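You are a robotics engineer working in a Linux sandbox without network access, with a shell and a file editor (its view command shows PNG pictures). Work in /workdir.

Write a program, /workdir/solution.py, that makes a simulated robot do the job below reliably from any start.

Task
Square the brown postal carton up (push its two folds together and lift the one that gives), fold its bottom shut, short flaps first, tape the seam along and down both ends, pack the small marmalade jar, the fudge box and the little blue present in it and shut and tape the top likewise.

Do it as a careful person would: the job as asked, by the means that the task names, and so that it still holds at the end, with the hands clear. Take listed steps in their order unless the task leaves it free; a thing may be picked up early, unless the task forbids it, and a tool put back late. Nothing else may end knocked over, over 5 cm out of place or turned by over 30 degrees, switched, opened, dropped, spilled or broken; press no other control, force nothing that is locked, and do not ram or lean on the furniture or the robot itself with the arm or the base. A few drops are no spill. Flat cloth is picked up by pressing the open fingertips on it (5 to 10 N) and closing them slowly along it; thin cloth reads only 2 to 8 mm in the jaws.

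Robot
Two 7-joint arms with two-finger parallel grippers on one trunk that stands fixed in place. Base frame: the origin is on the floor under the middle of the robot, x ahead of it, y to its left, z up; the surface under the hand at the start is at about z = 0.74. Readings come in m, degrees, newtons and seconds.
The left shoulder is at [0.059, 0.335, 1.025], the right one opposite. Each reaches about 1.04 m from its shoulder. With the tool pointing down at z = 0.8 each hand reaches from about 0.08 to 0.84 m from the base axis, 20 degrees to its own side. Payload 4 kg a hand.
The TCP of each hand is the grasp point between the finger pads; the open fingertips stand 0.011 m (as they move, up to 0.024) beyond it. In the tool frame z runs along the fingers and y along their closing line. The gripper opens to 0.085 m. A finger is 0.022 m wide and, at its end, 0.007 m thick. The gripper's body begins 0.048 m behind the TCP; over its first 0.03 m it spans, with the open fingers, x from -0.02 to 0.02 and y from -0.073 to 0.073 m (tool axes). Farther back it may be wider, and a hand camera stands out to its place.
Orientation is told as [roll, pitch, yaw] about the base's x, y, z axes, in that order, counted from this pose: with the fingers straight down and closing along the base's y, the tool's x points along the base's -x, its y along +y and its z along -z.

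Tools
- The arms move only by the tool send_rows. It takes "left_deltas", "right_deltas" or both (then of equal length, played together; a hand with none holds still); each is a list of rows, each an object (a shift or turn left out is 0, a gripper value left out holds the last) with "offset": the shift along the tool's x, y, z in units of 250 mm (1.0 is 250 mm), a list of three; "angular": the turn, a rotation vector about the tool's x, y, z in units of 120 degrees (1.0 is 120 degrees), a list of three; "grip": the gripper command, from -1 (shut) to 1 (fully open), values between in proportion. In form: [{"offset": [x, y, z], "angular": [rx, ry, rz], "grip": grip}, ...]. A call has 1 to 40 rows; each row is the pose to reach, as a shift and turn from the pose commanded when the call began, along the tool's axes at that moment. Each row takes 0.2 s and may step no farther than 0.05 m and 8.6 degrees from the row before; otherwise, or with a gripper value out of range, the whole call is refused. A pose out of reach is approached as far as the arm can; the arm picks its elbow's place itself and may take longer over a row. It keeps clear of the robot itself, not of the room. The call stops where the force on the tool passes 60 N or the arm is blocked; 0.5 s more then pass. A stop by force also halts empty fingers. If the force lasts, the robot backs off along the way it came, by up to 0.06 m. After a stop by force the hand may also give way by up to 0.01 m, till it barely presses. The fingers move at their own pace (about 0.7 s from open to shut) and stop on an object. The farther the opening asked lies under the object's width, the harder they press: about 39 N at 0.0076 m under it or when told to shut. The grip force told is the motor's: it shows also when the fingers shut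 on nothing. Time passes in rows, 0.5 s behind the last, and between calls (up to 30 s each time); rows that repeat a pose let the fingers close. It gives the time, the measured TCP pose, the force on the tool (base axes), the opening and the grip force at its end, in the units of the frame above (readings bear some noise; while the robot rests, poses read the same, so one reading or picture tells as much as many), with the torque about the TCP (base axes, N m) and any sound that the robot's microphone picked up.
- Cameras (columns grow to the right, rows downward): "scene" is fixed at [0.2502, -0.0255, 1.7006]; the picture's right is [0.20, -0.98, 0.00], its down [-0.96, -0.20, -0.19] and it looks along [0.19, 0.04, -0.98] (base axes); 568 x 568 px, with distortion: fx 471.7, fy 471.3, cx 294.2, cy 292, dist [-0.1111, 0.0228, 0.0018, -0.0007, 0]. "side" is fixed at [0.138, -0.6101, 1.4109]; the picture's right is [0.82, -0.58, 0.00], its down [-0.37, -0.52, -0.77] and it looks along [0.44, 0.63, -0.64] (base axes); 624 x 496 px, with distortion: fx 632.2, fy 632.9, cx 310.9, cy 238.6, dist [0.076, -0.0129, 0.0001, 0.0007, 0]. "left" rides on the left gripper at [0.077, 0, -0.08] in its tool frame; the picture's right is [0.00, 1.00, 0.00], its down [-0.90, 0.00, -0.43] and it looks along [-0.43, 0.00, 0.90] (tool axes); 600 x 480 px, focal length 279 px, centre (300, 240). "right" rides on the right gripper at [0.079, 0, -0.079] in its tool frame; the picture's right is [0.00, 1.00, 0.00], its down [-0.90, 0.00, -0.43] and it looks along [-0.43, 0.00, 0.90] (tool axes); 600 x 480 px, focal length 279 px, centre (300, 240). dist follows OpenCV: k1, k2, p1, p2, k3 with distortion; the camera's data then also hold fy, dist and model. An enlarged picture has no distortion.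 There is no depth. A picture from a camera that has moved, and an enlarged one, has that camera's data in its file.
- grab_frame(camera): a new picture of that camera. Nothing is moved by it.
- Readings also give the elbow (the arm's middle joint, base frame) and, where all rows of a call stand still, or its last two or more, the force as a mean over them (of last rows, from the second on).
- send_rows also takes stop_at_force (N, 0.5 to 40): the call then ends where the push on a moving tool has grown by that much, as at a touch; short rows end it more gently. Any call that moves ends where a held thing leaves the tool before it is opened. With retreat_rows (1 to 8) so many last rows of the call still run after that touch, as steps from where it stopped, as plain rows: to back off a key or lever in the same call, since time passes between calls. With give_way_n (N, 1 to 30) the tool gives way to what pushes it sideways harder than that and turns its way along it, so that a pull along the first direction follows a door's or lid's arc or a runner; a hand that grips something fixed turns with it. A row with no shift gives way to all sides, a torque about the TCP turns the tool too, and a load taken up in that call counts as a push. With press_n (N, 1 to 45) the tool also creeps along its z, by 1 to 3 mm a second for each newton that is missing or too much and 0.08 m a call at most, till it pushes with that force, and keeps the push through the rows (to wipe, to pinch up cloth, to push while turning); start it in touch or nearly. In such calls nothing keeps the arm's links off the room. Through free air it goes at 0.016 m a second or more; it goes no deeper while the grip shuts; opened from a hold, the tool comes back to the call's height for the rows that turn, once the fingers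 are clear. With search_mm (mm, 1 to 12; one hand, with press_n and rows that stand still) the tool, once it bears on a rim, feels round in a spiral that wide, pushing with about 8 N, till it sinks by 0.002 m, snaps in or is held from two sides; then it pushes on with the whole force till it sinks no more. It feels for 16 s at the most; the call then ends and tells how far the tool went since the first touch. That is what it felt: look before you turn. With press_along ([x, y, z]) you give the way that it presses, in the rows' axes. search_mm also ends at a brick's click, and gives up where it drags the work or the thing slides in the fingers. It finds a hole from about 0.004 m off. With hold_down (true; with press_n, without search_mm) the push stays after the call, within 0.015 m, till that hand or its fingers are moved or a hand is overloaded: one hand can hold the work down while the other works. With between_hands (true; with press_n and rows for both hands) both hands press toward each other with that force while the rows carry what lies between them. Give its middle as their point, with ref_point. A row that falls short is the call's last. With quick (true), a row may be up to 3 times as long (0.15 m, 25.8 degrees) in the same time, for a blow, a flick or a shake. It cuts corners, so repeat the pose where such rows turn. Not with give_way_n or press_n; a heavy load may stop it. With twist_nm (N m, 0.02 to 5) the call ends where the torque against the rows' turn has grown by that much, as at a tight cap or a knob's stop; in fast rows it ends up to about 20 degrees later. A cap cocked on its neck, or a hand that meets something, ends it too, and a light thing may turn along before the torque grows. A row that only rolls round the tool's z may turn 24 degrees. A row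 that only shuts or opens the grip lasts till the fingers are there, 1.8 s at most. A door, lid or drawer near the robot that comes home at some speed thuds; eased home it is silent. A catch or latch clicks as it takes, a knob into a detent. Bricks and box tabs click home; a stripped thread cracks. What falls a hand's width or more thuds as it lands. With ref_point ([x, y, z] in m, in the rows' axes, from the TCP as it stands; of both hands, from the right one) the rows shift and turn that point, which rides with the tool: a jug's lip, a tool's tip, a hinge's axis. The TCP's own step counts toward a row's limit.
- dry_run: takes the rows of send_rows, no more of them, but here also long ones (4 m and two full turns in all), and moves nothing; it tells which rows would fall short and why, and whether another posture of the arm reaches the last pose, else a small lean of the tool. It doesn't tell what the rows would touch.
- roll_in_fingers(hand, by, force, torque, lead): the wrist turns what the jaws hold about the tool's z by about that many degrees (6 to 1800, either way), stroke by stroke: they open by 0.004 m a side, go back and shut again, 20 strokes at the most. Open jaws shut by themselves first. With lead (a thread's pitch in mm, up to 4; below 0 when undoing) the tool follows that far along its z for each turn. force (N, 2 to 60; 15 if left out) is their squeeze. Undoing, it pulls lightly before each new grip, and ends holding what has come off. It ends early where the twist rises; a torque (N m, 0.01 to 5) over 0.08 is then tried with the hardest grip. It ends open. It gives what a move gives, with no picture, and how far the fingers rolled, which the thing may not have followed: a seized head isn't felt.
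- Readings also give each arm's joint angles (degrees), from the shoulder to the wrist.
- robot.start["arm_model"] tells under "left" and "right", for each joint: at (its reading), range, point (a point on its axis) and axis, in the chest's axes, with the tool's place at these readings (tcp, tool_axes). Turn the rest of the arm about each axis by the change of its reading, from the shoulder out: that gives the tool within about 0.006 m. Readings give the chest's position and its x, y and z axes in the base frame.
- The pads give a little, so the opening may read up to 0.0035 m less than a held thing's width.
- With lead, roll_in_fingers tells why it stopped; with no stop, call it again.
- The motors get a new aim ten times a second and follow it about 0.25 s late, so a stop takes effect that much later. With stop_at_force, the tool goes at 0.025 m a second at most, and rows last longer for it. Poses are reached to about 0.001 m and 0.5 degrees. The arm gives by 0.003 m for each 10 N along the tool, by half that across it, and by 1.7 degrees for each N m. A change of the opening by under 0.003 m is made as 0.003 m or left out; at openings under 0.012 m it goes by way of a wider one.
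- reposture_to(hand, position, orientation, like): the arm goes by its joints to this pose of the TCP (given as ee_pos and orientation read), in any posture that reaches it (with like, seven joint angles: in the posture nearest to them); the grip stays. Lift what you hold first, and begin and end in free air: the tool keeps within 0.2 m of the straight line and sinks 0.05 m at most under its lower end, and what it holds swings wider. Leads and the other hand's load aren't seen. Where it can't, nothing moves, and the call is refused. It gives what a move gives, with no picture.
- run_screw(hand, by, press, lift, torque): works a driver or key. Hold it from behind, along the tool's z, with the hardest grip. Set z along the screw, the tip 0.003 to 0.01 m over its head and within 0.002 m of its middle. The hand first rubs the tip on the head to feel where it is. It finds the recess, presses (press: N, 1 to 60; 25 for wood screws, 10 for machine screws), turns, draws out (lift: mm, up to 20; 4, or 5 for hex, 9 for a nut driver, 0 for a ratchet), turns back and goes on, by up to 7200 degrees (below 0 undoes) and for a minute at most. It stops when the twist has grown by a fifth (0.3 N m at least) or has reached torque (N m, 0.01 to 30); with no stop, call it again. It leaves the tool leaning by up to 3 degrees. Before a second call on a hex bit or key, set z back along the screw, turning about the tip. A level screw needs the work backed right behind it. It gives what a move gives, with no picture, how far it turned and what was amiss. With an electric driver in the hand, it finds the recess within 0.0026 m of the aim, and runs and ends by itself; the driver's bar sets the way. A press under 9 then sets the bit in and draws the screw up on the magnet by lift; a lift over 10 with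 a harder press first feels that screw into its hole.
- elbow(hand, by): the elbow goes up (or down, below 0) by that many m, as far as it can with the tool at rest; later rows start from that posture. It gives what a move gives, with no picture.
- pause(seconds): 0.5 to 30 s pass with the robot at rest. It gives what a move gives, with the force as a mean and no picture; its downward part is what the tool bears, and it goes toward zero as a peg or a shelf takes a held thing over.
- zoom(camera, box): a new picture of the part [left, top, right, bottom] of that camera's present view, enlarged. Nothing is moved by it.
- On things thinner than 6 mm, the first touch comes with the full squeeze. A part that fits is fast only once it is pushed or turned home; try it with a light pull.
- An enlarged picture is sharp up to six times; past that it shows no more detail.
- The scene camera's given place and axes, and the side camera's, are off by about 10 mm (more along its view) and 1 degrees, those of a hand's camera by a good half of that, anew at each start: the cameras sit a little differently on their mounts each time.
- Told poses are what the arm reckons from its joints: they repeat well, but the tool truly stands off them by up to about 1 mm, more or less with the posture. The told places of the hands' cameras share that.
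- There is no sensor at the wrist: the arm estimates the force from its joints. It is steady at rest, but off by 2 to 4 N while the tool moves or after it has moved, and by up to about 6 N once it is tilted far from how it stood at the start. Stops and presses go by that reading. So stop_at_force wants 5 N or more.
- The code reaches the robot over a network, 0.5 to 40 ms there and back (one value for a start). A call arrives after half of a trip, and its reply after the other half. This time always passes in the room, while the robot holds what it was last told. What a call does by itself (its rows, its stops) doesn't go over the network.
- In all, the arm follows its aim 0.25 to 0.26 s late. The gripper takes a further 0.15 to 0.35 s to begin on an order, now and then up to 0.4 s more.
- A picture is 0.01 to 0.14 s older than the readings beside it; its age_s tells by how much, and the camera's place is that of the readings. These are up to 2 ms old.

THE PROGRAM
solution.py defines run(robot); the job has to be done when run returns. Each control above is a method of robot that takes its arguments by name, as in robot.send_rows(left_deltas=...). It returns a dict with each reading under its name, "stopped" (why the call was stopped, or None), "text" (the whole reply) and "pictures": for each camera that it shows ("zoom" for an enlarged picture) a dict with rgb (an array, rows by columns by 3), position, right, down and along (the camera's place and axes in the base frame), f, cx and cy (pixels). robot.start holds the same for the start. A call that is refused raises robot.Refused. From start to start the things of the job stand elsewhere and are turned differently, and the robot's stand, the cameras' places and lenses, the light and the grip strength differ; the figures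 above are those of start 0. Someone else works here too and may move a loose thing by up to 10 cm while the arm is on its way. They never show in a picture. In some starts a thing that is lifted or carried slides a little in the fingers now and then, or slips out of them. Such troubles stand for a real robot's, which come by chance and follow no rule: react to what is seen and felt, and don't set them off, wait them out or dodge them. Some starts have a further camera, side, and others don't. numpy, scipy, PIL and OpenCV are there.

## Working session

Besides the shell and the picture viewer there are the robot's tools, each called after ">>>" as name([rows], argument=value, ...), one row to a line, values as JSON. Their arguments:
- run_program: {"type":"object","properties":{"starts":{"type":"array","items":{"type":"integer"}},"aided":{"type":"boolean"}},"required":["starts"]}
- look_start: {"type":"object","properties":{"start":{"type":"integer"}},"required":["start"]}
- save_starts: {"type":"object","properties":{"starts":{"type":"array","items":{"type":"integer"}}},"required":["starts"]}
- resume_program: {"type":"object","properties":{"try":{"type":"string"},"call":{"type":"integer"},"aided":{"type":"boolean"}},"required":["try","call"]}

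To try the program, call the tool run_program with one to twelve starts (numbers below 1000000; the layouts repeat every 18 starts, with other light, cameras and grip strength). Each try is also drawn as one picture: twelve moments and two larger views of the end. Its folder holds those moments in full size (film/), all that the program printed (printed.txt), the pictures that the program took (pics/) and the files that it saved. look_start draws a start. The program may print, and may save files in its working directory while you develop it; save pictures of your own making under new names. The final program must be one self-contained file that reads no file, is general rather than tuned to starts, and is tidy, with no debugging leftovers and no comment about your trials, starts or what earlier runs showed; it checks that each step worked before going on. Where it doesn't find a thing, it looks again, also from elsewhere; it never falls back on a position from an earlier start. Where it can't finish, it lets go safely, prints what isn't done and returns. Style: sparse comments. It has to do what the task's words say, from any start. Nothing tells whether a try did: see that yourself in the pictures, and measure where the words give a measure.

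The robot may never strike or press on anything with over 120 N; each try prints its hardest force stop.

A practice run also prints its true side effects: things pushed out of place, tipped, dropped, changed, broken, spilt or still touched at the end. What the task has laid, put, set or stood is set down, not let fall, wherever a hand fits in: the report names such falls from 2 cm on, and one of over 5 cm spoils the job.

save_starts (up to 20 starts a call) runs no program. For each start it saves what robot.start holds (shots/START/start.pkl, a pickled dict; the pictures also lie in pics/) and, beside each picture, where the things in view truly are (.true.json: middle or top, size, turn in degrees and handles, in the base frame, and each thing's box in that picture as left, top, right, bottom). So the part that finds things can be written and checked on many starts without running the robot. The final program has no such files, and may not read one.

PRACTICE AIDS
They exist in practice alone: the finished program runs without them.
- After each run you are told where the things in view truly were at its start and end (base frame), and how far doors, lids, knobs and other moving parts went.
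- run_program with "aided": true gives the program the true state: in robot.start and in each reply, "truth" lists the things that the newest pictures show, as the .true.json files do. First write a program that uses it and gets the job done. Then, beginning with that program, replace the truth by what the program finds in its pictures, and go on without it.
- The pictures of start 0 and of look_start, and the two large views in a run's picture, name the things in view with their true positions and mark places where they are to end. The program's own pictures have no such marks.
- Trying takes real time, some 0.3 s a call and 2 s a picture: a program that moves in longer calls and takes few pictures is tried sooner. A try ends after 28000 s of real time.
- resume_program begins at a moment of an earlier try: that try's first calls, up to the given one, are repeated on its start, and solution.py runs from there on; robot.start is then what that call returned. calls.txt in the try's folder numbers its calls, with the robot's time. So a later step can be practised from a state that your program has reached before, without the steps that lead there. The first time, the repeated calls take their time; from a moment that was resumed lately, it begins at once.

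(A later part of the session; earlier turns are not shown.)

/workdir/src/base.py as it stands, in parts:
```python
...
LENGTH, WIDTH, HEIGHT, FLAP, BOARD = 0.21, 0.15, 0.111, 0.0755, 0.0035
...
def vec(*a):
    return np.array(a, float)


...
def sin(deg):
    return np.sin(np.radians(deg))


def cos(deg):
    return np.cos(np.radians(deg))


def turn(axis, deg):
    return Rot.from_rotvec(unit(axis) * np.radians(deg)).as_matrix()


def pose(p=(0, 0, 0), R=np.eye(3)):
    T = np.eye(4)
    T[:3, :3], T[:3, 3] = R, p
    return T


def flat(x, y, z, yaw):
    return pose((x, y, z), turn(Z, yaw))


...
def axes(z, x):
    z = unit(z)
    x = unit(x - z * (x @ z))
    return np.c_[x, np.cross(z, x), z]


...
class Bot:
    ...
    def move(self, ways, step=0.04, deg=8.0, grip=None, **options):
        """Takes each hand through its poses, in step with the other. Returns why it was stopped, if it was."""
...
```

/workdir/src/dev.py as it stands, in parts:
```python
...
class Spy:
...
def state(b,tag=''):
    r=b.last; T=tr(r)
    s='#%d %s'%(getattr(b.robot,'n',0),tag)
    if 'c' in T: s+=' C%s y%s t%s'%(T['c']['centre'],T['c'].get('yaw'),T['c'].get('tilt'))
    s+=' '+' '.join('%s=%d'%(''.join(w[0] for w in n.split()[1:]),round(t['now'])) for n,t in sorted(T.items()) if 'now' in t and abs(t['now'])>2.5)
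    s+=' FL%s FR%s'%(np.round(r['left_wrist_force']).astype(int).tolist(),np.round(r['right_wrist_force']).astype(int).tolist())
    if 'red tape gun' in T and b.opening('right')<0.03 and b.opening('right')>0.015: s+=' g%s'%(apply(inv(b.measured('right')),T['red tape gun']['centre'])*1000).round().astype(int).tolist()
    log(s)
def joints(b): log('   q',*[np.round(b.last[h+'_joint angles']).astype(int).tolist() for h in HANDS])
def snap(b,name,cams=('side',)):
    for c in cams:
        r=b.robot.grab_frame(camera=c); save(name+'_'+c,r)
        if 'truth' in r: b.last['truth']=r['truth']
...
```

View /workdir/v/a.jpg

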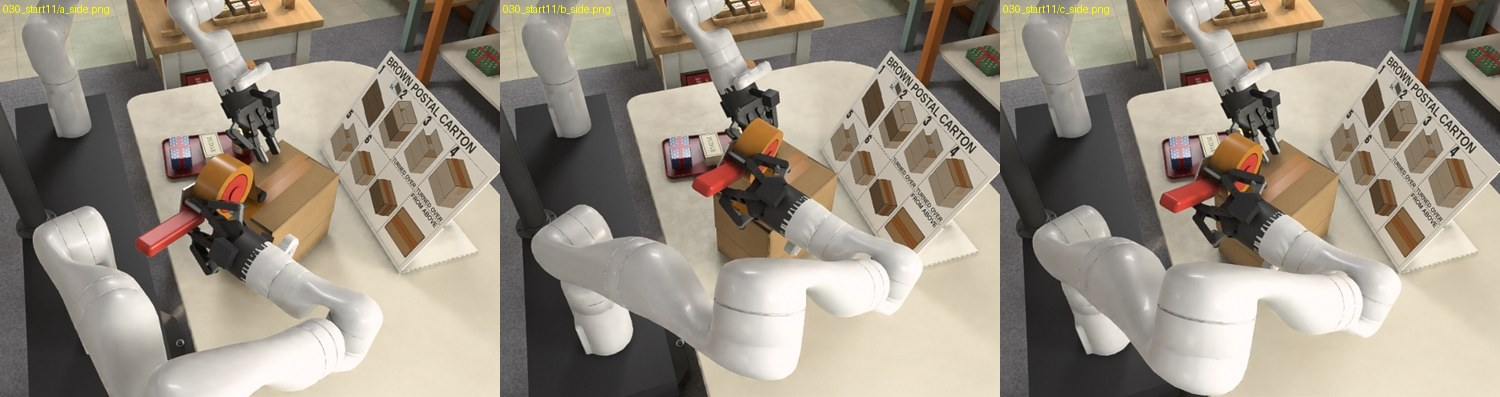

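```bash
cd /workdir && cat src/base.py && cat src/dev.py && cat go.sh show.sh
```

```text
import re

import cv2
import numpy as np
from scipy.optimize import least_squares
from scipy.spatial.transform import Rotation as Rot

X, Y, Z = np.eye(3)
DOWN = np.diag([-1.0, 1.0, -1.0])
HANDS = ("left", "right")
SIDE = {"left": 1, "right": -1}
OPEN = 0.085

# The carton's inner length and width, wall height, flap length and board thickness.
LENGTH, WIDTH, HEIGHT, FLAP, BOARD = 0.21, 0.15, 0.111, 0.0755, 0.0035


class Trouble(Exception):
    pass


def vec(*a):
    return np.array(a, float)


def unit(v):
    return np.asarray(v, float) / np.linalg.norm(v)


def sin(deg):
    return np.sin(np.radians(deg))


def cos(deg):
    return np.cos(np.radians(deg))


def turn(axis, deg):
    return Rot.from_rotvec(unit(axis) * np.radians(deg)).as_matrix()


def pose(p=(0, 0, 0), R=np.eye(3)):
    T = np.eye(4)
    T[:3, :3], T[:3, 3] = R, p
    return T


def flat(x, y, z, yaw):
    return pose((x, y, z), turn(Z, yaw))


def yaw_of(T):
    return np.degrees(np.arctan2(T[1, 0], T[0, 0]))


def wrap(deg, period=360):
    return (deg + period / 2) % period - period / 2


def inv(T):
    return np.linalg.inv(T)


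def apply(T, P):
    return np.asarray(P, float) @ T[:3, :3].T + T[:3, 3]


def shifted(T, d):
    return pose(T[:3, 3] + d, T[:3, :3])


def about(point, axis, deg):
    R = turn(axis, deg)
    return pose(point - R @ point, R)


def blend(A, B, t):
    w = Rot.from_matrix(B[:3, :3] @ A[:3, :3].T).as_rotvec()
    return pose(A[:3, 3] + t * (B[:3, 3] - A[:3, 3]), Rot.from_rotvec(w * t).as_matrix() @ A[:3, :3])


def gap(A, B):
    return (np.linalg.norm(A[:3, 3] - B[:3, 3]),
            np.degrees(Rot.from_matrix(B[:3, :3] @ A[:3, :3].T).magnitude()))


def axes(z, x):
    z = unit(z)
    x = unit(x - z * (x @ z))
    return np.c_[x, np.cross(z, x), z]


def tip_length(opening):
    return np.sqrt(0.0575 ** 2 - (opening / 2 - 0.0057) ** 2) - 0.033


def tip_at(point, R, opening, edge=0):
    """The TCP pose that puts the fingertips' middle (or their edge at tool x = edge * 11 mm) at the point."""
    return pose(np.asarray(point, float) - R @ vec(0.011 * edge, 0, tip_length(opening)), R)


def inward(hand, tilt, camera):
    """Fingers down and tilted toward the other hand, with the camera on the outer (1) or inner (-1) side."""
    s = SIDE[hand]
    return turn(X, -s * tilt) @ axes(-Z, s * camera * Y)


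class Arm:
    """Kinematics of one arm, to foresee which poses and wrist turns are within its joints' ranges."""

    def __init__(self, start, hand):
        model = start["arm_model"][hand]
        chest = pose(start["chest position"], np.array(start["chest axes"]).T)
        self.at, self.range = np.array(model["at"]), np.array(model["range"])
        self.points = apply(chest, model["point"])
        self.axes = np.array([unit(a) for a in model["axis"]]) @ chest[:3, :3].T
        self.tool = chest @ pose(model["tcp"], axes(model["tool_axes"][2], np.array(model["tool_axes"][0])))
        self.shoulder = self.points[1]
        self.wrist = apply(inv(self.tool), self.points[5])

    def forward(self, q):
        T, points, axes_ = np.eye(4), [], []
        turns = Rot.from_rotvec(self.axes * np.radians(q - self.at)[:, None]).as_matrix()
        for p, a, R in zip(self.points, self.axes, turns):
            points.append(apply(T, p))
            axes_.append(T[:3, :3] @ a)
            T = T @ pose(p - R @ p, R)
        T = T @ self.tool
        return T, np.r_[np.cross(axes_, T[:3, 3] - points).T, 0.3 * np.array(axes_).T]

    def follow(self, q, path, elbow=None):
        """The joint angles along a path of close poses, the third tending to the elbow's, and the worst miss."""
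        q, out, miss = np.array(q, float), [], 0.0
        for goal in path:
            for i in range(5):
                T, J = self.forward(q)
                e = np.r_[goal[:3, 3] - T[:3, 3], 0.3 * Rot.from_matrix(goal[:3, :3] @ T[:3, :3].T).as_rotvec()]
                drift = np.radians(np.clip((elbow or 0) - q[2], -5, 5)) * np.eye(7)[2] * (i < 2 and elbow is not None)
                q = q + np.degrees(drift + J.T @ np.linalg.solve(J @ J.T + 3e-4 * np.eye(6), e - J @ drift))
            miss = max(miss, np.linalg.norm(e))
            out.append(q)
        return np.array(out), miss

    def posture(self, T, elbow):
        q = vec(0, 25, 0, 90, 0, 65, 0)
        return wrap(self.follow(q, sweep(self.forward(q)[0], T) + [T] * 15, elbow)[0][-1])

    def margin(self, q):
        return np.min(np.minimum(q - self.range[:, 0], self.range[:, 1] - q))

    def within_reach(self, T):
        """The pose, shifted level toward or away from the shoulder as far as the arm needs."""
        d = apply(T, self.wrist) - self.shoulder
        r = np.hypot(d[0], d[1])
        near, far = (np.sqrt(max(k ** 2 - d[2] ** 2, 0.03)) for k in (0.27, 0.71))
        return shifted(T, vec(d[0], d[1], 0) * (np.clip(r, near, far) / r - 1))


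def reading(reply, hand):
    R = Rot.from_euler("xyz", reply[hand + "_orientation"], degrees=True).as_matrix() @ DOWN
    return pose(reply[hand + "_ee_pos"], R)


def sweep(A, B, extra=0):
    """Poses from A to B that swing the fingers the short way and roll by so many extra degrees."""
    swings = [Rot.align_vectors([T[:3, 2]], [-Z])[0] for T in (A, B)]
    r0, r1 = (yaw_of(s.as_matrix().T @ T[:3, :3] @ DOWN) for s, T in zip(swings, (A, B)))
    s0, s1 = (s.as_rotvec() for s in swings)
    roll = wrap(r1 - r0) + extra
    n = int(max(np.hypot(roll, np.degrees(np.linalg.norm(s1 - s0))) / 7, gap(A, B)[0] / 0.04)) + 1
    return [pose(A[:3, 3] + t * (B[:3, 3] - A[:3, 3]),
                 Rot.from_rotvec(s0 + t * (s1 - s0)).as_matrix() @ turn(Z, r0 + t * roll) @ DOWN)
            for t in np.linspace(0, 1, n + 1)[1:]]


class Bot:
    def __init__(self, robot):
        self.robot = robot
        self.last = robot.start
        self.cmd = {h: self.measured(h) for h in HANDS}
        self.holding = {h: None for h in HANDS}
        self.arms = {h: Arm(robot.start, h) for h in HANDS}

    def measured(self, h):
        return reading(self.last, h)

    def force(self, h):
        return np.array(self.last[h + "_wrist_force"])

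    def opening(self, h):
        return self.last[h + "_opening"]

    def tip(self, h, edge=0):
        return apply(self.measured(h), (0.011 * edge, 0, tip_length(self.opening(h))))

    def rows(self, h, path, grip=None):
        back = inv(self.cmd[h])
        out = []
        for T in path:
            D = back @ T
            row = {"offset": (D[:3, 3] / 0.25).tolist(),
                   "angular": (np.degrees(Rot.from_matrix(D[:3, :3]).as_rotvec()) / 120).tolist()}
            if grip is not None:
                row["grip"] = float(np.clip(grip / OPEN * 2 - 1, -1, 1))
            out.append(row)
        return out

    def subdivide(self, ways, step, deg):
        paths = {h: [] for h in ways}
        at = dict(self.cmd)
        for goals in zip(*ways.values()):
            gaps = [gap(at[h], T) for h, T in zip(ways, goals)]
            n = max(1, int(np.ceil(max(max(d / step, a / deg) for d, a in gaps) - 1e-6)))
            for h, T in zip(ways, goals):
                paths[h] += [blend(at[h], T, (i + 1) / n) for i in range(n)]
                at[h] = T
        return paths

    def move(self, ways, step=0.04, deg=8.0, grip=None, **options):
        """Takes each hand through its poses, in step with the other. Returns why it was stopped, if it was."""
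        ways = {h: [w] if isinstance(w, np.ndarray) else list(w) for h, w in ways.items()}
        misses = 0
        for _ in range(60):
            paths = self.subdivide(ways, step, deg)
            total = len(next(iter(paths.values())))
            n = 1
            while n < min(total, 40) and all(gap(self.cmd[h], paths[h][n])[1] < 170 for h in ways):
                n += 1
            self.last = self.robot.send_rows(
                **{h + "_deltas": self.rows(h, paths[h][:n], grip) for h in ways}, **options)
            short = next((self.last[key] for key in self.last if "out of reach" in key), None)
            why = self.last["stopped"]
            for h in ways:
                self.cmd[h] = self.measured(h) if why or short else paths[h][n - 1]
            if why:
                if "left the tool" not in why or any(self.holding[h] and h + " hand" in why for h in HANDS):
                    return why
                row = re.search(r"row (\d+)", why)
                n = min(int(row.group(1)), n) - 1 if row else n - 1
            elif short:
                n = int(re.search(r"row (\d+)", short).group(1))
                misses += 1
                if n == total or misses > 3:
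                    raise Trouble("a pose is out of reach: " + short)
            elif n == total:
                return None
            ways = {h: paths[h][n:] for h in ways}
        return "the move was interrupted again and again"

    def grip(self, hands, opening):
        return self.move({h: [self.cmd[h]] * 2 for h in hands}, grip=opening)

    def route(self, h, goal, height):
        """Up to the height, across and down, with the wrist rolling the way that it can. Also how well it fits."""
        arm = self.arms[h]
        a, b = (arm.within_reach(shifted(T, Z * (height - T[2, 3]))) if height > T[2, 3] else T
                for T in (self.cmd[h], goal))
        best = None
        for extra in (0, 360, -360):
            parts = [sweep(self.cmd[h], a), sweep(a, b, extra), sweep(b, goal)]
            parts[1][:-1] = map(arm.within_reach, parts[1][:-1])
            q, miss = arm.follow(self.last[h + "_joint angles"], sum(parts, []))
            fit = min(arm.margin(q[-1]), arm.margin(q) + 10) - 1000 * miss
            if best is None or fit > best[0]:
                best = fit, parts
            if abs(q[-1, 6]) < 180:
                break
        return best

    def travel(self, goals, height=0.0, grip=None):
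        routes = {h: self.route(h, T, height)[1] for h, T in goals.items()}
        ways = {h: [] for h in goals}
        for k in range(3):
            n = max(len(parts[k]) for parts in routes.values())
            for h, parts in routes.items():
                ways[h] += [parts[k][int(np.ceil((i + 1) * len(parts[k]) / n)) - 1] for i in range(n)]
        why = self.move(ways, step=0.048, deg=8.5, grip=grip)
        if not why and any(gap(self.cmd[h], T) > (1e-6, 0) for h, T in goals.items()):
            why = self.move(goals, step=0.02)
        return why

    def reposture(self, h, T, elbow=-15):
        self.last = self.robot.reposture_to(
            hand=h, position=T[:3, 3].tolist(), like=self.arms[h].posture(T, elbow).tolist(),
            orientation=Rot.from_matrix(T[:3, :3] @ turn(Y, 1e-3) @ DOWN).as_euler("xyz", degrees=True).tolist())
        self.cmd[h] = self.measured(h) if self.last["stopped"] else T
        return self.last["stopped"]

import pickle
_LOG=open('log.txt','w')
def log(*a):
    _LOG.write(' '.join(str(np.round(x,4).tolist()) if isinstance(x,(np.ndarray,float)) else str(x) for x in a)+'\n'); _LOG.flush()
def save(name,r):
    p=next(iter(r['pictures'].values()))
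    cv2.imwrite(name+'.png',p['rgb'][...,::-1])
    pickle.dump(dict(p,truth=r.get('truth')),open(name+'.pkl','wb'))
def tr(r):
    return {t['name'].replace('brown postal carton','c').strip():t for t in r.get('truth',[])}
def extra(r):
    s=''
    for k in r:
        if not any(w in k for w in ('ee_pos','orientation','force','torque','opening','joint','elbow','chest','truth','pictures','text','clock','stopped','arm_model')): s+=' !%s:%s'%(k,r[k])
    if r['stopped']: s+=' STOP '+r['stopped'][:70]
    return s
class Spy:
    def __init__(s,robot): s.r=robot; s.start=robot.start; s.Refused=robot.Refused; s.n=0
    def __getattr__(s,k):
        def f(**kw):
            r=getattr(s.r,k)(**kw); s.n+=1
            if k not in('grab_frame','zoom','dry_run') and extra(r): log('   #%d'%s.n,extra(r)); open('texts.txt','a').write(r['text'][:600]+'\n\n')
            return r
        return f
def state(b,tag=''):
    r=b.last; T=tr(r)
    s='#%d %s'%(getattr(b.robot,'n',0),tag)
    if 'c' in T: s+=' C%s y%s t%s'%(T['c']['centre'],T['c'].get('yaw'),T['c'].get('tilt'))
    s+=' '+' '.join('%s=%d'%(''.join(w[0] for w in n.split()[1:]),round(t['now'])) for n,t in sorted(T.items()) if 'now' in t and abs(t['now'])>2.5)
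    s+=' FL%s FR%s'%(np.round(r['left_wrist_force']).astype(int).tolist(),np.round(r['right_wrist_force']).astype(int).tolist())
    if 'red tape gun' in T and b.opening('right')<0.03 and b.opening('right')>0.015: s+=' g%s'%(apply(inv(b.measured('right')),T['red tape gun']['centre'])*1000).round().astype(int).tolist()
    log(s)
def joints(b): log('   q',*[np.round(b.last[h+'_joint angles']).astype(int).tolist() for h in HANDS])
def snap(b,name,cams=('side',)):
    for c in cams:
        r=b.robot.grab_frame(camera=c); save(name+'_'+c,r)
        if 'truth' in r: b.last['truth']=r['truth']
def gun(b,tag=''):
    r=b.last; T=tr(r); g=T.get('red tape gun',{})
    s='#%d %s gun %s y%s t%s FR%s TR%s op%.4f q%s'%(getattr(b.robot,'n',0),tag,g.get('centre'),g.get('yaw'),g.get('tilt'),r['right_wrist_force'],r['right_torque'],r['right_opening'],np.round(r['right_joint angles']).astype(int).tolist())
    if g: s+=' inhand %s'%apply(inv(b.measured('right')),g['centre']).round(3).tolist()
    s+=' '.join(str(T[n]) for n in T if 'tape' in n and 'gun' not in n)
    log(s)
def zoom(b,name,P,w=220,cam='side'):
    if not hasattr(b,'cam'): b.cam=b.robot.grab_frame(camera=cam)['pictures'][cam]
    p=b.cam
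    d=np.asarray(P)-p['position']; u,v=p['f']*(d@p['right'])/(d@p['along'])+p['cx'],p['f']*(d@p['down'])/(d@p['along'])+p['cy']
    r=b.robot.zoom(camera=cam,box=[int(u-w/2),int(v-w/2),int(u+w/2),int(v+w/2)]); save(name,r)
cat src/base.py src/dev.py src/x1.py > solution.py
# show.sh cols width pattern
d=$(ls -d runs/* | tail -1); echo $d; cat $d/log.txt; tail -3 $d/printed.txt; tail -1 $d/calls.txt
[ -n "$3" ] && python3 mont.py v/a.jpg $1 $2 $(eval ls $d/$3) 2>&1 | tail -1
true
```

```bash
cd /workdir && cat src/x1.py && cat t1.py && ls runs && cat runs/030_start11/calls.txt | cut -c1-200 | tail -40
```

```text
def run(robot):
    b=Bot(Spy(robot))
    snap(b,'s')
    top=FLAP+HEIGHT+BOARD
    F=flat(0.4415,-0.214,0.74,30)
    H=pose((-0.178,0.034,0.004),axes(-Z,X))
    G0=pose((0.562,-0.561,0.769))
    b.move({'right':G0@H},step=0.015); b.grip(['right'],0); gun(b); snap(b,'g0',('right',))
    def raised(t):
        T=about(vec(0.5735,-0.561,0.74),Y,45*t)@G0
        return shifted(about(T[:3,3],Z,-30*t)@T,vec(-0.1*t,0,0.001))@H
    b.move({'right':[raised(t) for t in np.linspace(0,1,10)]},step=0.01,deg=3); gun(b)
    b.move({'right':shifted(raised(1),0.05*Z)},step=0.01); gun(b)
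    def G(x,z,lean,y=0): return F@pose((x,y,top+z),turn(Y,-lean)@np.c_[-Z,X,-Y])@H
    def go(*keys,step=0.003): b.move({'right':[G(*k) for k in keys]},step=step,deg=2); state(b,np.round(keys[-1],4).tolist())
    b.reposture('right',flat(0.42,-0.42,0.97,-30)@pose(R=np.c_[-Z,X,-Y])@H,-50); log(b.last['clock'],gap(b.cmd['right'],b.measured('right'))); snap(b,'g1',('right','side')); gun(b)
    e=0.1085;r=0.0115;e2=0.1015
    go((0.08,0.04,0,-0.05),(0.085,0.02,0),step=0.03)
    go((0.085,r-0.004,5)); go((0.02,r-0.004,5),step=0.006)
    def back(x,y,z): return F@tip_at((x,y,top+z),inward('left',35,-1),0.03,-1)
    b.move({'left':shifted(b.cmd['left'],0.03*Z)},step=0.01)
    b.travel({'left':back(-0.03,0.09,0.03)},grip=0.03); joints(b)
    b.move({'left':[back(0.04,0.09,0.02),back(0.04,0.06,0.01)]})
    b.move({'left':back(0.04,0.06,-0.005)},step=0.004); state(b,'held')
    go((-0.08,r-0.006,35),step=0.006); go((-e2,r-0.008,42))
    for a in (70,45,20): go((-e2-(r-0.011)*cos(a),(r-0.009)*sin(a)-0.002,42+(90-a)/9))
    for z in (-0.008,-0.02,-0.04,-0.055): go((-e-r+0.014,z,52))
    joints(b); snap(b,'a',('side','scene'))
    for l in (50,40,35,30,25,20,10):
        go((-e-max(r+0.002,0.0225*cos(l)-0.011*sin(l)+0.001),-0.08,l))
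    snap(b,'b',('side','scene'))
    go((-e-0.06,-0.05,20),step=0.01); snap(b,'c',('side','scene'))
exec(open('src/base.py').read())
import pickle,time
s=pickle.load(open('shots/11/start.pkl','rb'))
class R: start=s
b=Bot(R)
def ik(h,T,q=None):
    a=b.arms[h]
    if q is None:
        q0=np.array([0,25,0,90,0,65,0.]); T0=a.forward(q0)[0]; qq,m=a.follow(q0,sweep(T0,T)+[T]*6)
    else: qq,m=a.follow(q,sweep(a.forward(q)[0],T)+[T]*3)
    q=qq[-1]; return q,gap(a.forward(q)[0],T)[0]
002_start11
003_start11
004_start11
005_start11
006_start11
007_start11
008_start11
009_start11
010_start11
011_start11
012_start11
013_start11
014_start11
015_start11
016_start11
017_start11
018_start11
019_start11
020_start11
021_start11
022_start11
023_start11
024_start11
025_start11
026_start11
027_start11
028_start11
029_start11
030_start11
93 163.6 s grab_frame
94 163.6 s grab_frame
95 165.3 s send_rows
96 167.0 s send_rows
97 167.1 s grab_frame
98 173.2 s send_rows
99 174.7 s send_rows
100 179.2 s reposture_to
101 179.3 s grab_frame
102 179.3 s grab_frame
103 186.4 s send_rows
104 188.3 s send_rows
105 191.0 s send_rows
106 192.1 s send_rows
107 195.5 s send_rows
108 196.6 s send_rows
109 197.9 s send_rows
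110 205.0 s send_rows
111 208.5 s send_rows
112 209.8 s send_rows
113 211.2 s send_rows
114 212.5 s send_rows
115 214.0 s send_rows
116 215.3 s send_rows
117 217.2 s send_rows
118 218.7 s send_rows
119 218.7 s grab_frame
120 218.8 s grab_frame
121 220.9 s send_rows
122 223.6 s send_rows
123 225.3 s send_rows
124 226.8 s send_rows
125 228.4 s send_rows
126 229.9 s send_rows
127 232.4 s send_rows
128 232.4 s grab_frame
129 232.4 s grab_frame
130 234.6 s send_rows
131 234.6 s grab_frame
132 234.6 s grab_frame
```

```bash
cd /workdir && cat runs/030_start11/log.txt; ls v runs/030_start11 runs/002_start11 runs/003_start11 runs/011_start11| head -120
```

```text
#3  gun [0.42, -0.509, 0.769] y0.0 t0 FR[0.1, 0.3, 1.4] TR[-0.02, 0.22, -0.16] op0.0220 q[-28, 36, 5, 119, -6, 26, 37] inhand [0.036, -0.018, 0.004]
#5  gun [0.424, -0.465, 0.869] y-30.0 t47 FR[-1.4, -0.8, -2.1] TR[0.11, -0.23, -0.23] op0.0220 q[-17, 51, 17, 74, -11, 102, 6] inhand [0.036, -0.018, 0.005]
#6  gun [0.425, -0.466, 0.919] y-30.0 t47 FR[-0.6, -1.7, -2.7] TR[0.22, -0.08, -0.25] op0.0220 q[-17, 47, 17, 72, -10, 108, 5] inhand [0.037, -0.017, 0.005]
179.2 (np.float64(0.0003054528575510321), np.float64(0.20000000000000354))
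#9  gun [0.465, -0.444, 1.112] y57.0 t92 FR[0.3, -2.8, -3.4] TR[-0.21, -0.15, 0.01] op0.0220 q[-89, 43, -48, 103, -55, 85, -52] inhand [0.036, -0.017, 0.006]
#10 [0.085, 0.02, 0.0] C[0.406, -0.146, 0.871] y-150.0 t90 bbf=87 bw=93 fbf=87 lbf=103 lw=87 rbf=101 rw=87 FL[1, 2, 11] FR[-2, -2, -2] g[36, -18, 6]
   #11  !heard:rip
#11 [0.085, 0.0075, 5.0] C[0.406, -0.146, 0.871] y-150.0 t90 bbf=91 bw=93 fbf=90 lbf=103 lw=87 rbf=101 rw=87 FL[1, 2, 8] FR[-3, -2, 6] g[36, -18, 6]
   #12  !heard:rip, rip
#12 [0.02, 0.0075, 5.0] C[0.406, -0.146, 0.871] y-150.0 t90 bbf=91 bw=93 fbf=90 lbf=103 lw=87 rbf=101 rw=87 FL[1, 2, 8] FR[-2, -2, 7] g[36, -17, 6]
   q [24, 25, -43, 106, 44, 24, -35] [-37, 62, -52, 72, -37, 102, -63]
#16 held C[0.407, -0.147, 0.871] y-150.0 t90 bbf=91 btf=3 bw=93 fbf=90 lbf=103 lw=87 rbf=101 rw=87 FL[0, 5, 15] FR[-2, -3, 7] g[35, -17, 6]
   #17  !heard:rip, rip, rip, rip
#17 [-0.08, 0.0055, 35.0] C[0.407, -0.148, 0.871] y-150.0 t90 bbf=91 btf=3 bw=93 fbf=91 lbf=103 lw=87 rbf=101 rw=87 FL[0, 4, 15] FR[-2, -4, 2] g[35, -18, 5]
   #18  !heard:rip
#18 [-0.1015, 0.0035, 42.0] C[0.407, -0.148, 0.871] y-150.0 t90 bbf=91 btf=3 bw=93 fbf=91 lbf=103 lw=87 rbf=101 rw=87 FL[0, 4, 15] FR[-2, -2, 6] g[35, -18, 4]
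#19 [-0.1017, 0.0003, 44.2222] C[0.407, -0.148, 0.871] y-150.0 t90 bbf=91 btf=3 bw=93 fbf=91 lbf=103 lw=87 rbf=101 rw=87 FL[0, 4, 15] FR[-3, -4, 8] g[34, -18, 4]
#20 [-0.1019, -0.0002, 47.0] C[0.407, -0.148, 0.871] y-150.0 t90 bbf=91 btf=3 bw=93 fbf=91 lbf=103 lw=87 rbf=101 rw=87 FL[0, 4, 14] FR[-3, -2, 9] g[34, -18, 5]
#21 [-0.102, -0.0011, 49.7778] C[0.407, -0.148, 0.871] y-150.0 t90 bbf=91 btf=3 bw=93 fbf=91 lbf=103 lw=87 rbf=101 rw=87 FL[0, 4, 15] FR[-2, -3, 7] g[34, -19, 4]
#22 [-0.106, -0.008, 52.0] C[0.407, -0.148, 0.871] y-150.0 t90 bbf=91 btf=3 bw=93 fbf=91 lbf=103 lw=87 rbf=101 rw=87 FL[0, 4, 15] FR[-3, -3, 7] g[33, -20, 5]
#23 [-0.106, -0.02, 52.0] C[0.407, -0.148, 0.871] y-150.0 t90 bbf=91 btf=3 bw=93 fbf=91 lbf=103 lw=87 rbf=101 rw=87 FL[0, 4, 15] FR[-3, -5, 8] g[30, -22, 4]
   #24  !heard:rip
#24 [-0.106, -0.04, 52.0] C[0.407, -0.148, 0.871] y-150.0 t90 bbf=91 btf=3 bw=93 fbf=91 lbf=103 lw=87 rbf=101 rw=87 FL[0, 4, 15] FR[-3, -4, 7] g[28, -27, 4]
   #25  !heard:rip
#25 [-0.106, -0.055, 52.0] C[0.407, -0.148, 0.871] y-150.0 t90 bbf=91 btf=3 bw=93 fbf=91 lbf=103 lw=87 rbf=101 rw=87 FL[0, 4, 15] FR[-4, -4, 9]
   q [19, 33, -42, 102, 45, 22, -27] [-75, 71, -64, 108, -9, 94, -5]
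#28 [-0.122, -0.08, 50.0] C[0.407, -0.147, 0.871] y-150.0 t90 bbf=91 btf=3 bw=93 fbf=91 lbf=103 lw=87 rbf=101 rw=87 FL[0, 5, 15] FR[-1, -6, 13]
#29 [-0.122, -0.08, 40.0] C[0.407, -0.147, 0.871] y-150.0 t90 bbf=91 btf=3 bw=93 fbf=91 lbf=103 lw=87 rbf=101 rw=87 FL[0, 5, 15] FR[-4, -5, 16]
#30 [-0.122, -0.08, 35.0] C[0.407, -0.147, 0.871] y-150.0 t90 bbf=91 btf=3 bw=93 fbf=91 lbf=103 lw=87 rbf=101 rw=87 FL[0, 5, 15] FR[-3, -4, 17]
#31 [-0.1235, -0.08, 30.0] C[0.407, -0.147, 0.871] y-150.0 t90 bbf=91 btf=3 bw=93 fbf=91 lbf=104 lw=87 rbf=101 rw=87 FL[0, 4, 15] FR[-4, -5, 23]
#32 [-0.1252, -0.08, 25.0] C[0.407, -0.147, 0.871] y-150.0 t90 bbf=91 btf=3 bw=93 fbf=91 lbf=104 lw=87 rbf=101 rw=87 FL[0, 4, 14] FR[-6, -4, 28]
#33 [-0.1269, -0.08, 20.0] C[0.407, -0.147, 0.871] y-150.0 t90 bbf=91 bw=93 fbf=91 lbf=107 lw=87 rbf=101 rw=87 FL[0, 4, 14] FR[-4, -6, 34]
#34 [-0.1297, -0.08, 10.0] C[0.406, -0.144, 0.871] y-150.0 t90 bbf=91 bw=93 fbf=91 lbf=117 lw=87 rbf=101 rw=87 FL[-1, 8, 16] FR[-8, -15, 51]
#37 [-0.1685, -0.05, 20.0] C[0.407, -0.147, 0.871] y-150.0 t90 bbf=91 btf=3 bw=93 fbf=91 lbf=117 lw=87 rbf=101 rw=87 FL[0, 5, 14] FR[-3, -3, 7]
runs/002_start11:
pics

runs/003_start11:
calls.txt
film
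film.png
pics
printed.txt
solution.py

runs/011_start11:
b_side.pkl
b_side.png
c_left.pkl
c_left.png
calls.txt
d_left.pkl
d_left.png
e_left.pkl
e_left.png
e_side.pkl
e_side.png
f_left.pkl
f_left.png
f_side.pkl
f_side.png
film
film.png
g10_left.pkl
g10_left.png
g20_left.pkl
g20_left.png
g30_left.pkl
g30_left.png
g40_left.pkl
g40_left.png
log.txt
pics
printed.txt
solution.py

runs/030_start11:
a_scene.pkl
a_scene.png
a_side.pkl
a_side.png
b_scene.pkl
b_scene.png
b_side.pkl
b_side.png
c_scene.pkl
c_scene.png
c_side.pkl
c_side.png
calls.txt
film
film.png
g0_right.pkl
g0_right.png
g1_right.pkl
g1_right.png
g1_side.pkl
g1_side.png
log.txt
pics
printed.txt
s_side.pkl
s_side.png
solution.py
texts.txt

v:
a.jpg
all0.jpg
all1.jpg
b.jpg
c22.png
```

```bash
cd /workdir && cp src/x1.py src/old30.py && cat > src/x1.py <<'EOF'

def run(robot):
    b=Bot(Spy(robot))
    top=FLAP+HEIGHT+BOARD
    F=flat(0.4415,-0.214,0.74,30)
    H=pose((-0.178,0.034,0.004),axes(-Z,X))
    def G(x,z,lean,y=0): return F@pose((x,y,top+z),turn(Y,-lean)@np.c_[-Z,X,-Y])@H
    def P(x,z,lean,a,f=6):
        n=vec(cos(a),sin(a)); u=vec(cos(lean-11),sin(lean-11))
        p=vec(x,z)+0.0115*n-f*(0.0022*(u@n)*u+0.0005*n)
        return (p[0],p[1],lean)
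    def go(*keys,step=0.003): b.move({'right':[G(*k) for k in keys]},step=step,deg=2); state(b,np.round(keys[-1],4).tolist())
    e=0.1085;r=0.0115;e2=0.1015
    b.cmd['right']=G(-e2,r-0.008,42)
    go(P(-e2,0,45,90))
    go(P(-e2,0,47,110),P(-e2,0,48,130))
    go(P(-e,-0.005,49,150),P(-e,-0.005,50,180))
    for z in (-0.02,-0.035,-0.05,-0.065): go(P(-e,z,52,180))
    joints(b); snap(b,'a',('side','right'))
    for l in (50,40,35,30,25,20,10):
        go((-e-max(r+0.002,0.0225*cos(l)+0.011*sin(l)*0+0.001),-0.085,l))
    snap(b,'b',('side',))
    go((-e-0.06,-0.05,20),step=0.01); snap(b,'c',('side',))
    go((-e-0.06,0.05,20),step=0.01); snap(b,'d',('side',))
EOF
sh go.sh
```

```text
(no output)
```

>>> resume_program(try="030_start11", call=111, aided=true)

```text
start 11: the program ran to its end; ended at 240 s after 22 calls; force stops 0; side effects: parcel front bottom is still touched; parcel gun is still touched; picture: runs/031_start11/film.png
truly, at the start (base frame, m): brown postal carton middle [0.4, -0.115, 0.742], turned -90.0 degrees; small marmalade jar middle [0.466, 0.098, 0.772], turned -97.0 degrees; brown postal carton inside top [0.35, -0.115, 0.818], turned -90.0 degrees; fudge box middle [0.387, 0.108, 0.76], turned -94.0 degrees; little blue present middle [0.308, 0.118, 0.762], turned -99.0 degrees; brown postal carton back top flap middle [0.494, -0.265, 0.751], turned to 0.0 degrees (shut 90.0, open 0.0); brown postal carton right top flap middle [0.49, -0.295, 0.744], turned to -0.0 degrees (shut 90.0, open 0.0); brown postal carton back wall middle [0.4, -0.265, 0.751], turned to 178.0 degrees (shut 90.0, open 0.0); brown postal carton right wall middle [0.4, -0.295, 0.744], turned to 2.0 degrees (shut 90.0, open 0.0); red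 present tray middle [0.387, 0.108, 0.746], turned -97.0 degrees; brown postal carton front top flap middle [0.494, -0.115, 0.742], turned to 0.0 degrees (shut 90.0, open 0.0); brown postal carton left top flap middle [0.49, -0.085, 0.748], turned to 0.0 degrees (shut 90.0, open 0.0); brown postal carton back bottom flap middle [0.306, -0.265, 0.751], turned to 0.0 degrees (shut 90.0, open 0.0); brown postal carton left wall middle [0.4, -0.085, 0.748], turned to 2.0 degrees (shut 90.0, open 0.0); brown postal carton right bottom flap middle [0.31, -0.295, 0.744], turned to -0.0 degrees (shut 90.0, open 0.0); carton leaflet middle [0.76, -0.17, 0.873], turned -90.0 degrees
truly, at the end (base frame, m): brown postal carton middle [0.44, -0.123, 0.871], turned -140.0 degrees; small marmalade jar middle [0.466, 0.098, 0.772], turned -97.0 degrees; brown postal carton inside top [0.489, -0.182, 0.921], turned -140.0 degrees; fudge box middle [0.387, 0.108, 0.76], turned -94.0 degrees; little blue present middle [0.308, 0.118, 0.762], turned -99.0 degrees; brown postal carton front bottom flap middle [0.464, -0.153, 0.927], turned to 90.6 degrees (shut 90.0, open 0.0); red tape gun middle [0.296, -0.3, 1.134], turned 18.0 degrees; brown postal carton left bottom flap middle [0.539, -0.139, 0.914], turned to 103.2 degrees (shut 90.0, open 0.0); brown postal carton right bottom flap middle [0.434, -0.23, 0.916], turned to 101.1 degrees (shut 90.0, open 0.0); brown postal carton back bottom flap middle [0.508, -0.216, 0.927], turned to 90.6 degrees (shut 90.0, open 0.0); brown postal carton left wall middle [0.569, -0.117, 0.871], turned to 87.5 degrees (shut 90.0, open 0.0); brown postal carton right wall middle [0.404, -0.252, 0.871], turned to 87.5 degrees (shut 90.0, open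 0.0); brown postal carton back wall middle [0.533, -0.246, 0.871], turned to 92.5 degrees (shut 90.0, open 0.0); brown postal carton front top flap middle [0.44, -0.123, 0.778], turned to -0.2 degrees (shut 90.0, open 0.0); brown postal carton right top flap middle [0.404, -0.252, 0.782], turned to 0.0 degrees (shut 90.0, open 0.0); red present tray middle [0.387, 0.108, 0.746], turned -97.0 degrees
truly, parts that move: brown postal carton back top flap turns from 90 (shut) to 0 (open) degrees: 0 at the start, -0.7 to 3 on the way, 0.6 at the end; brown postal carton right top flap turns from 90 (shut) to 0 (open) degrees: -0 at the start, -0 to -0 on the way, 0 at the end; brown postal carton back wall turns from 90 (shut) to 0 (open) degrees: 178 at the start, 92.5 to 178 on the way, 92.5 at the end; brown postal carton right wall turns from 90 (shut) to 0 (open) degrees: 2 at the start, 2 to 87.5 on the way, 87.5 at the end; brown postal carton front top flap turns from 90 (shut) to 0 (open) degrees: 0 at the start, -1 to 2.2 on the way, -0.2 at the end; brown postal carton left top flap turns from 90 (shut) to 0 (open) degrees: 0 at the start, 0 to 0 on the way, 0 at the end; brown postal carton back bottom flap turns from 90 (shut) to 0 (open) degrees: 0 at the start, 0 to 90.6 on the way, 90.6 at the end; brown postal carton left wall turns from 90 (shut) to 0 (open) degrees: 2 at the start, 2 to 87.5 on the way, 87.5 at the end
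```

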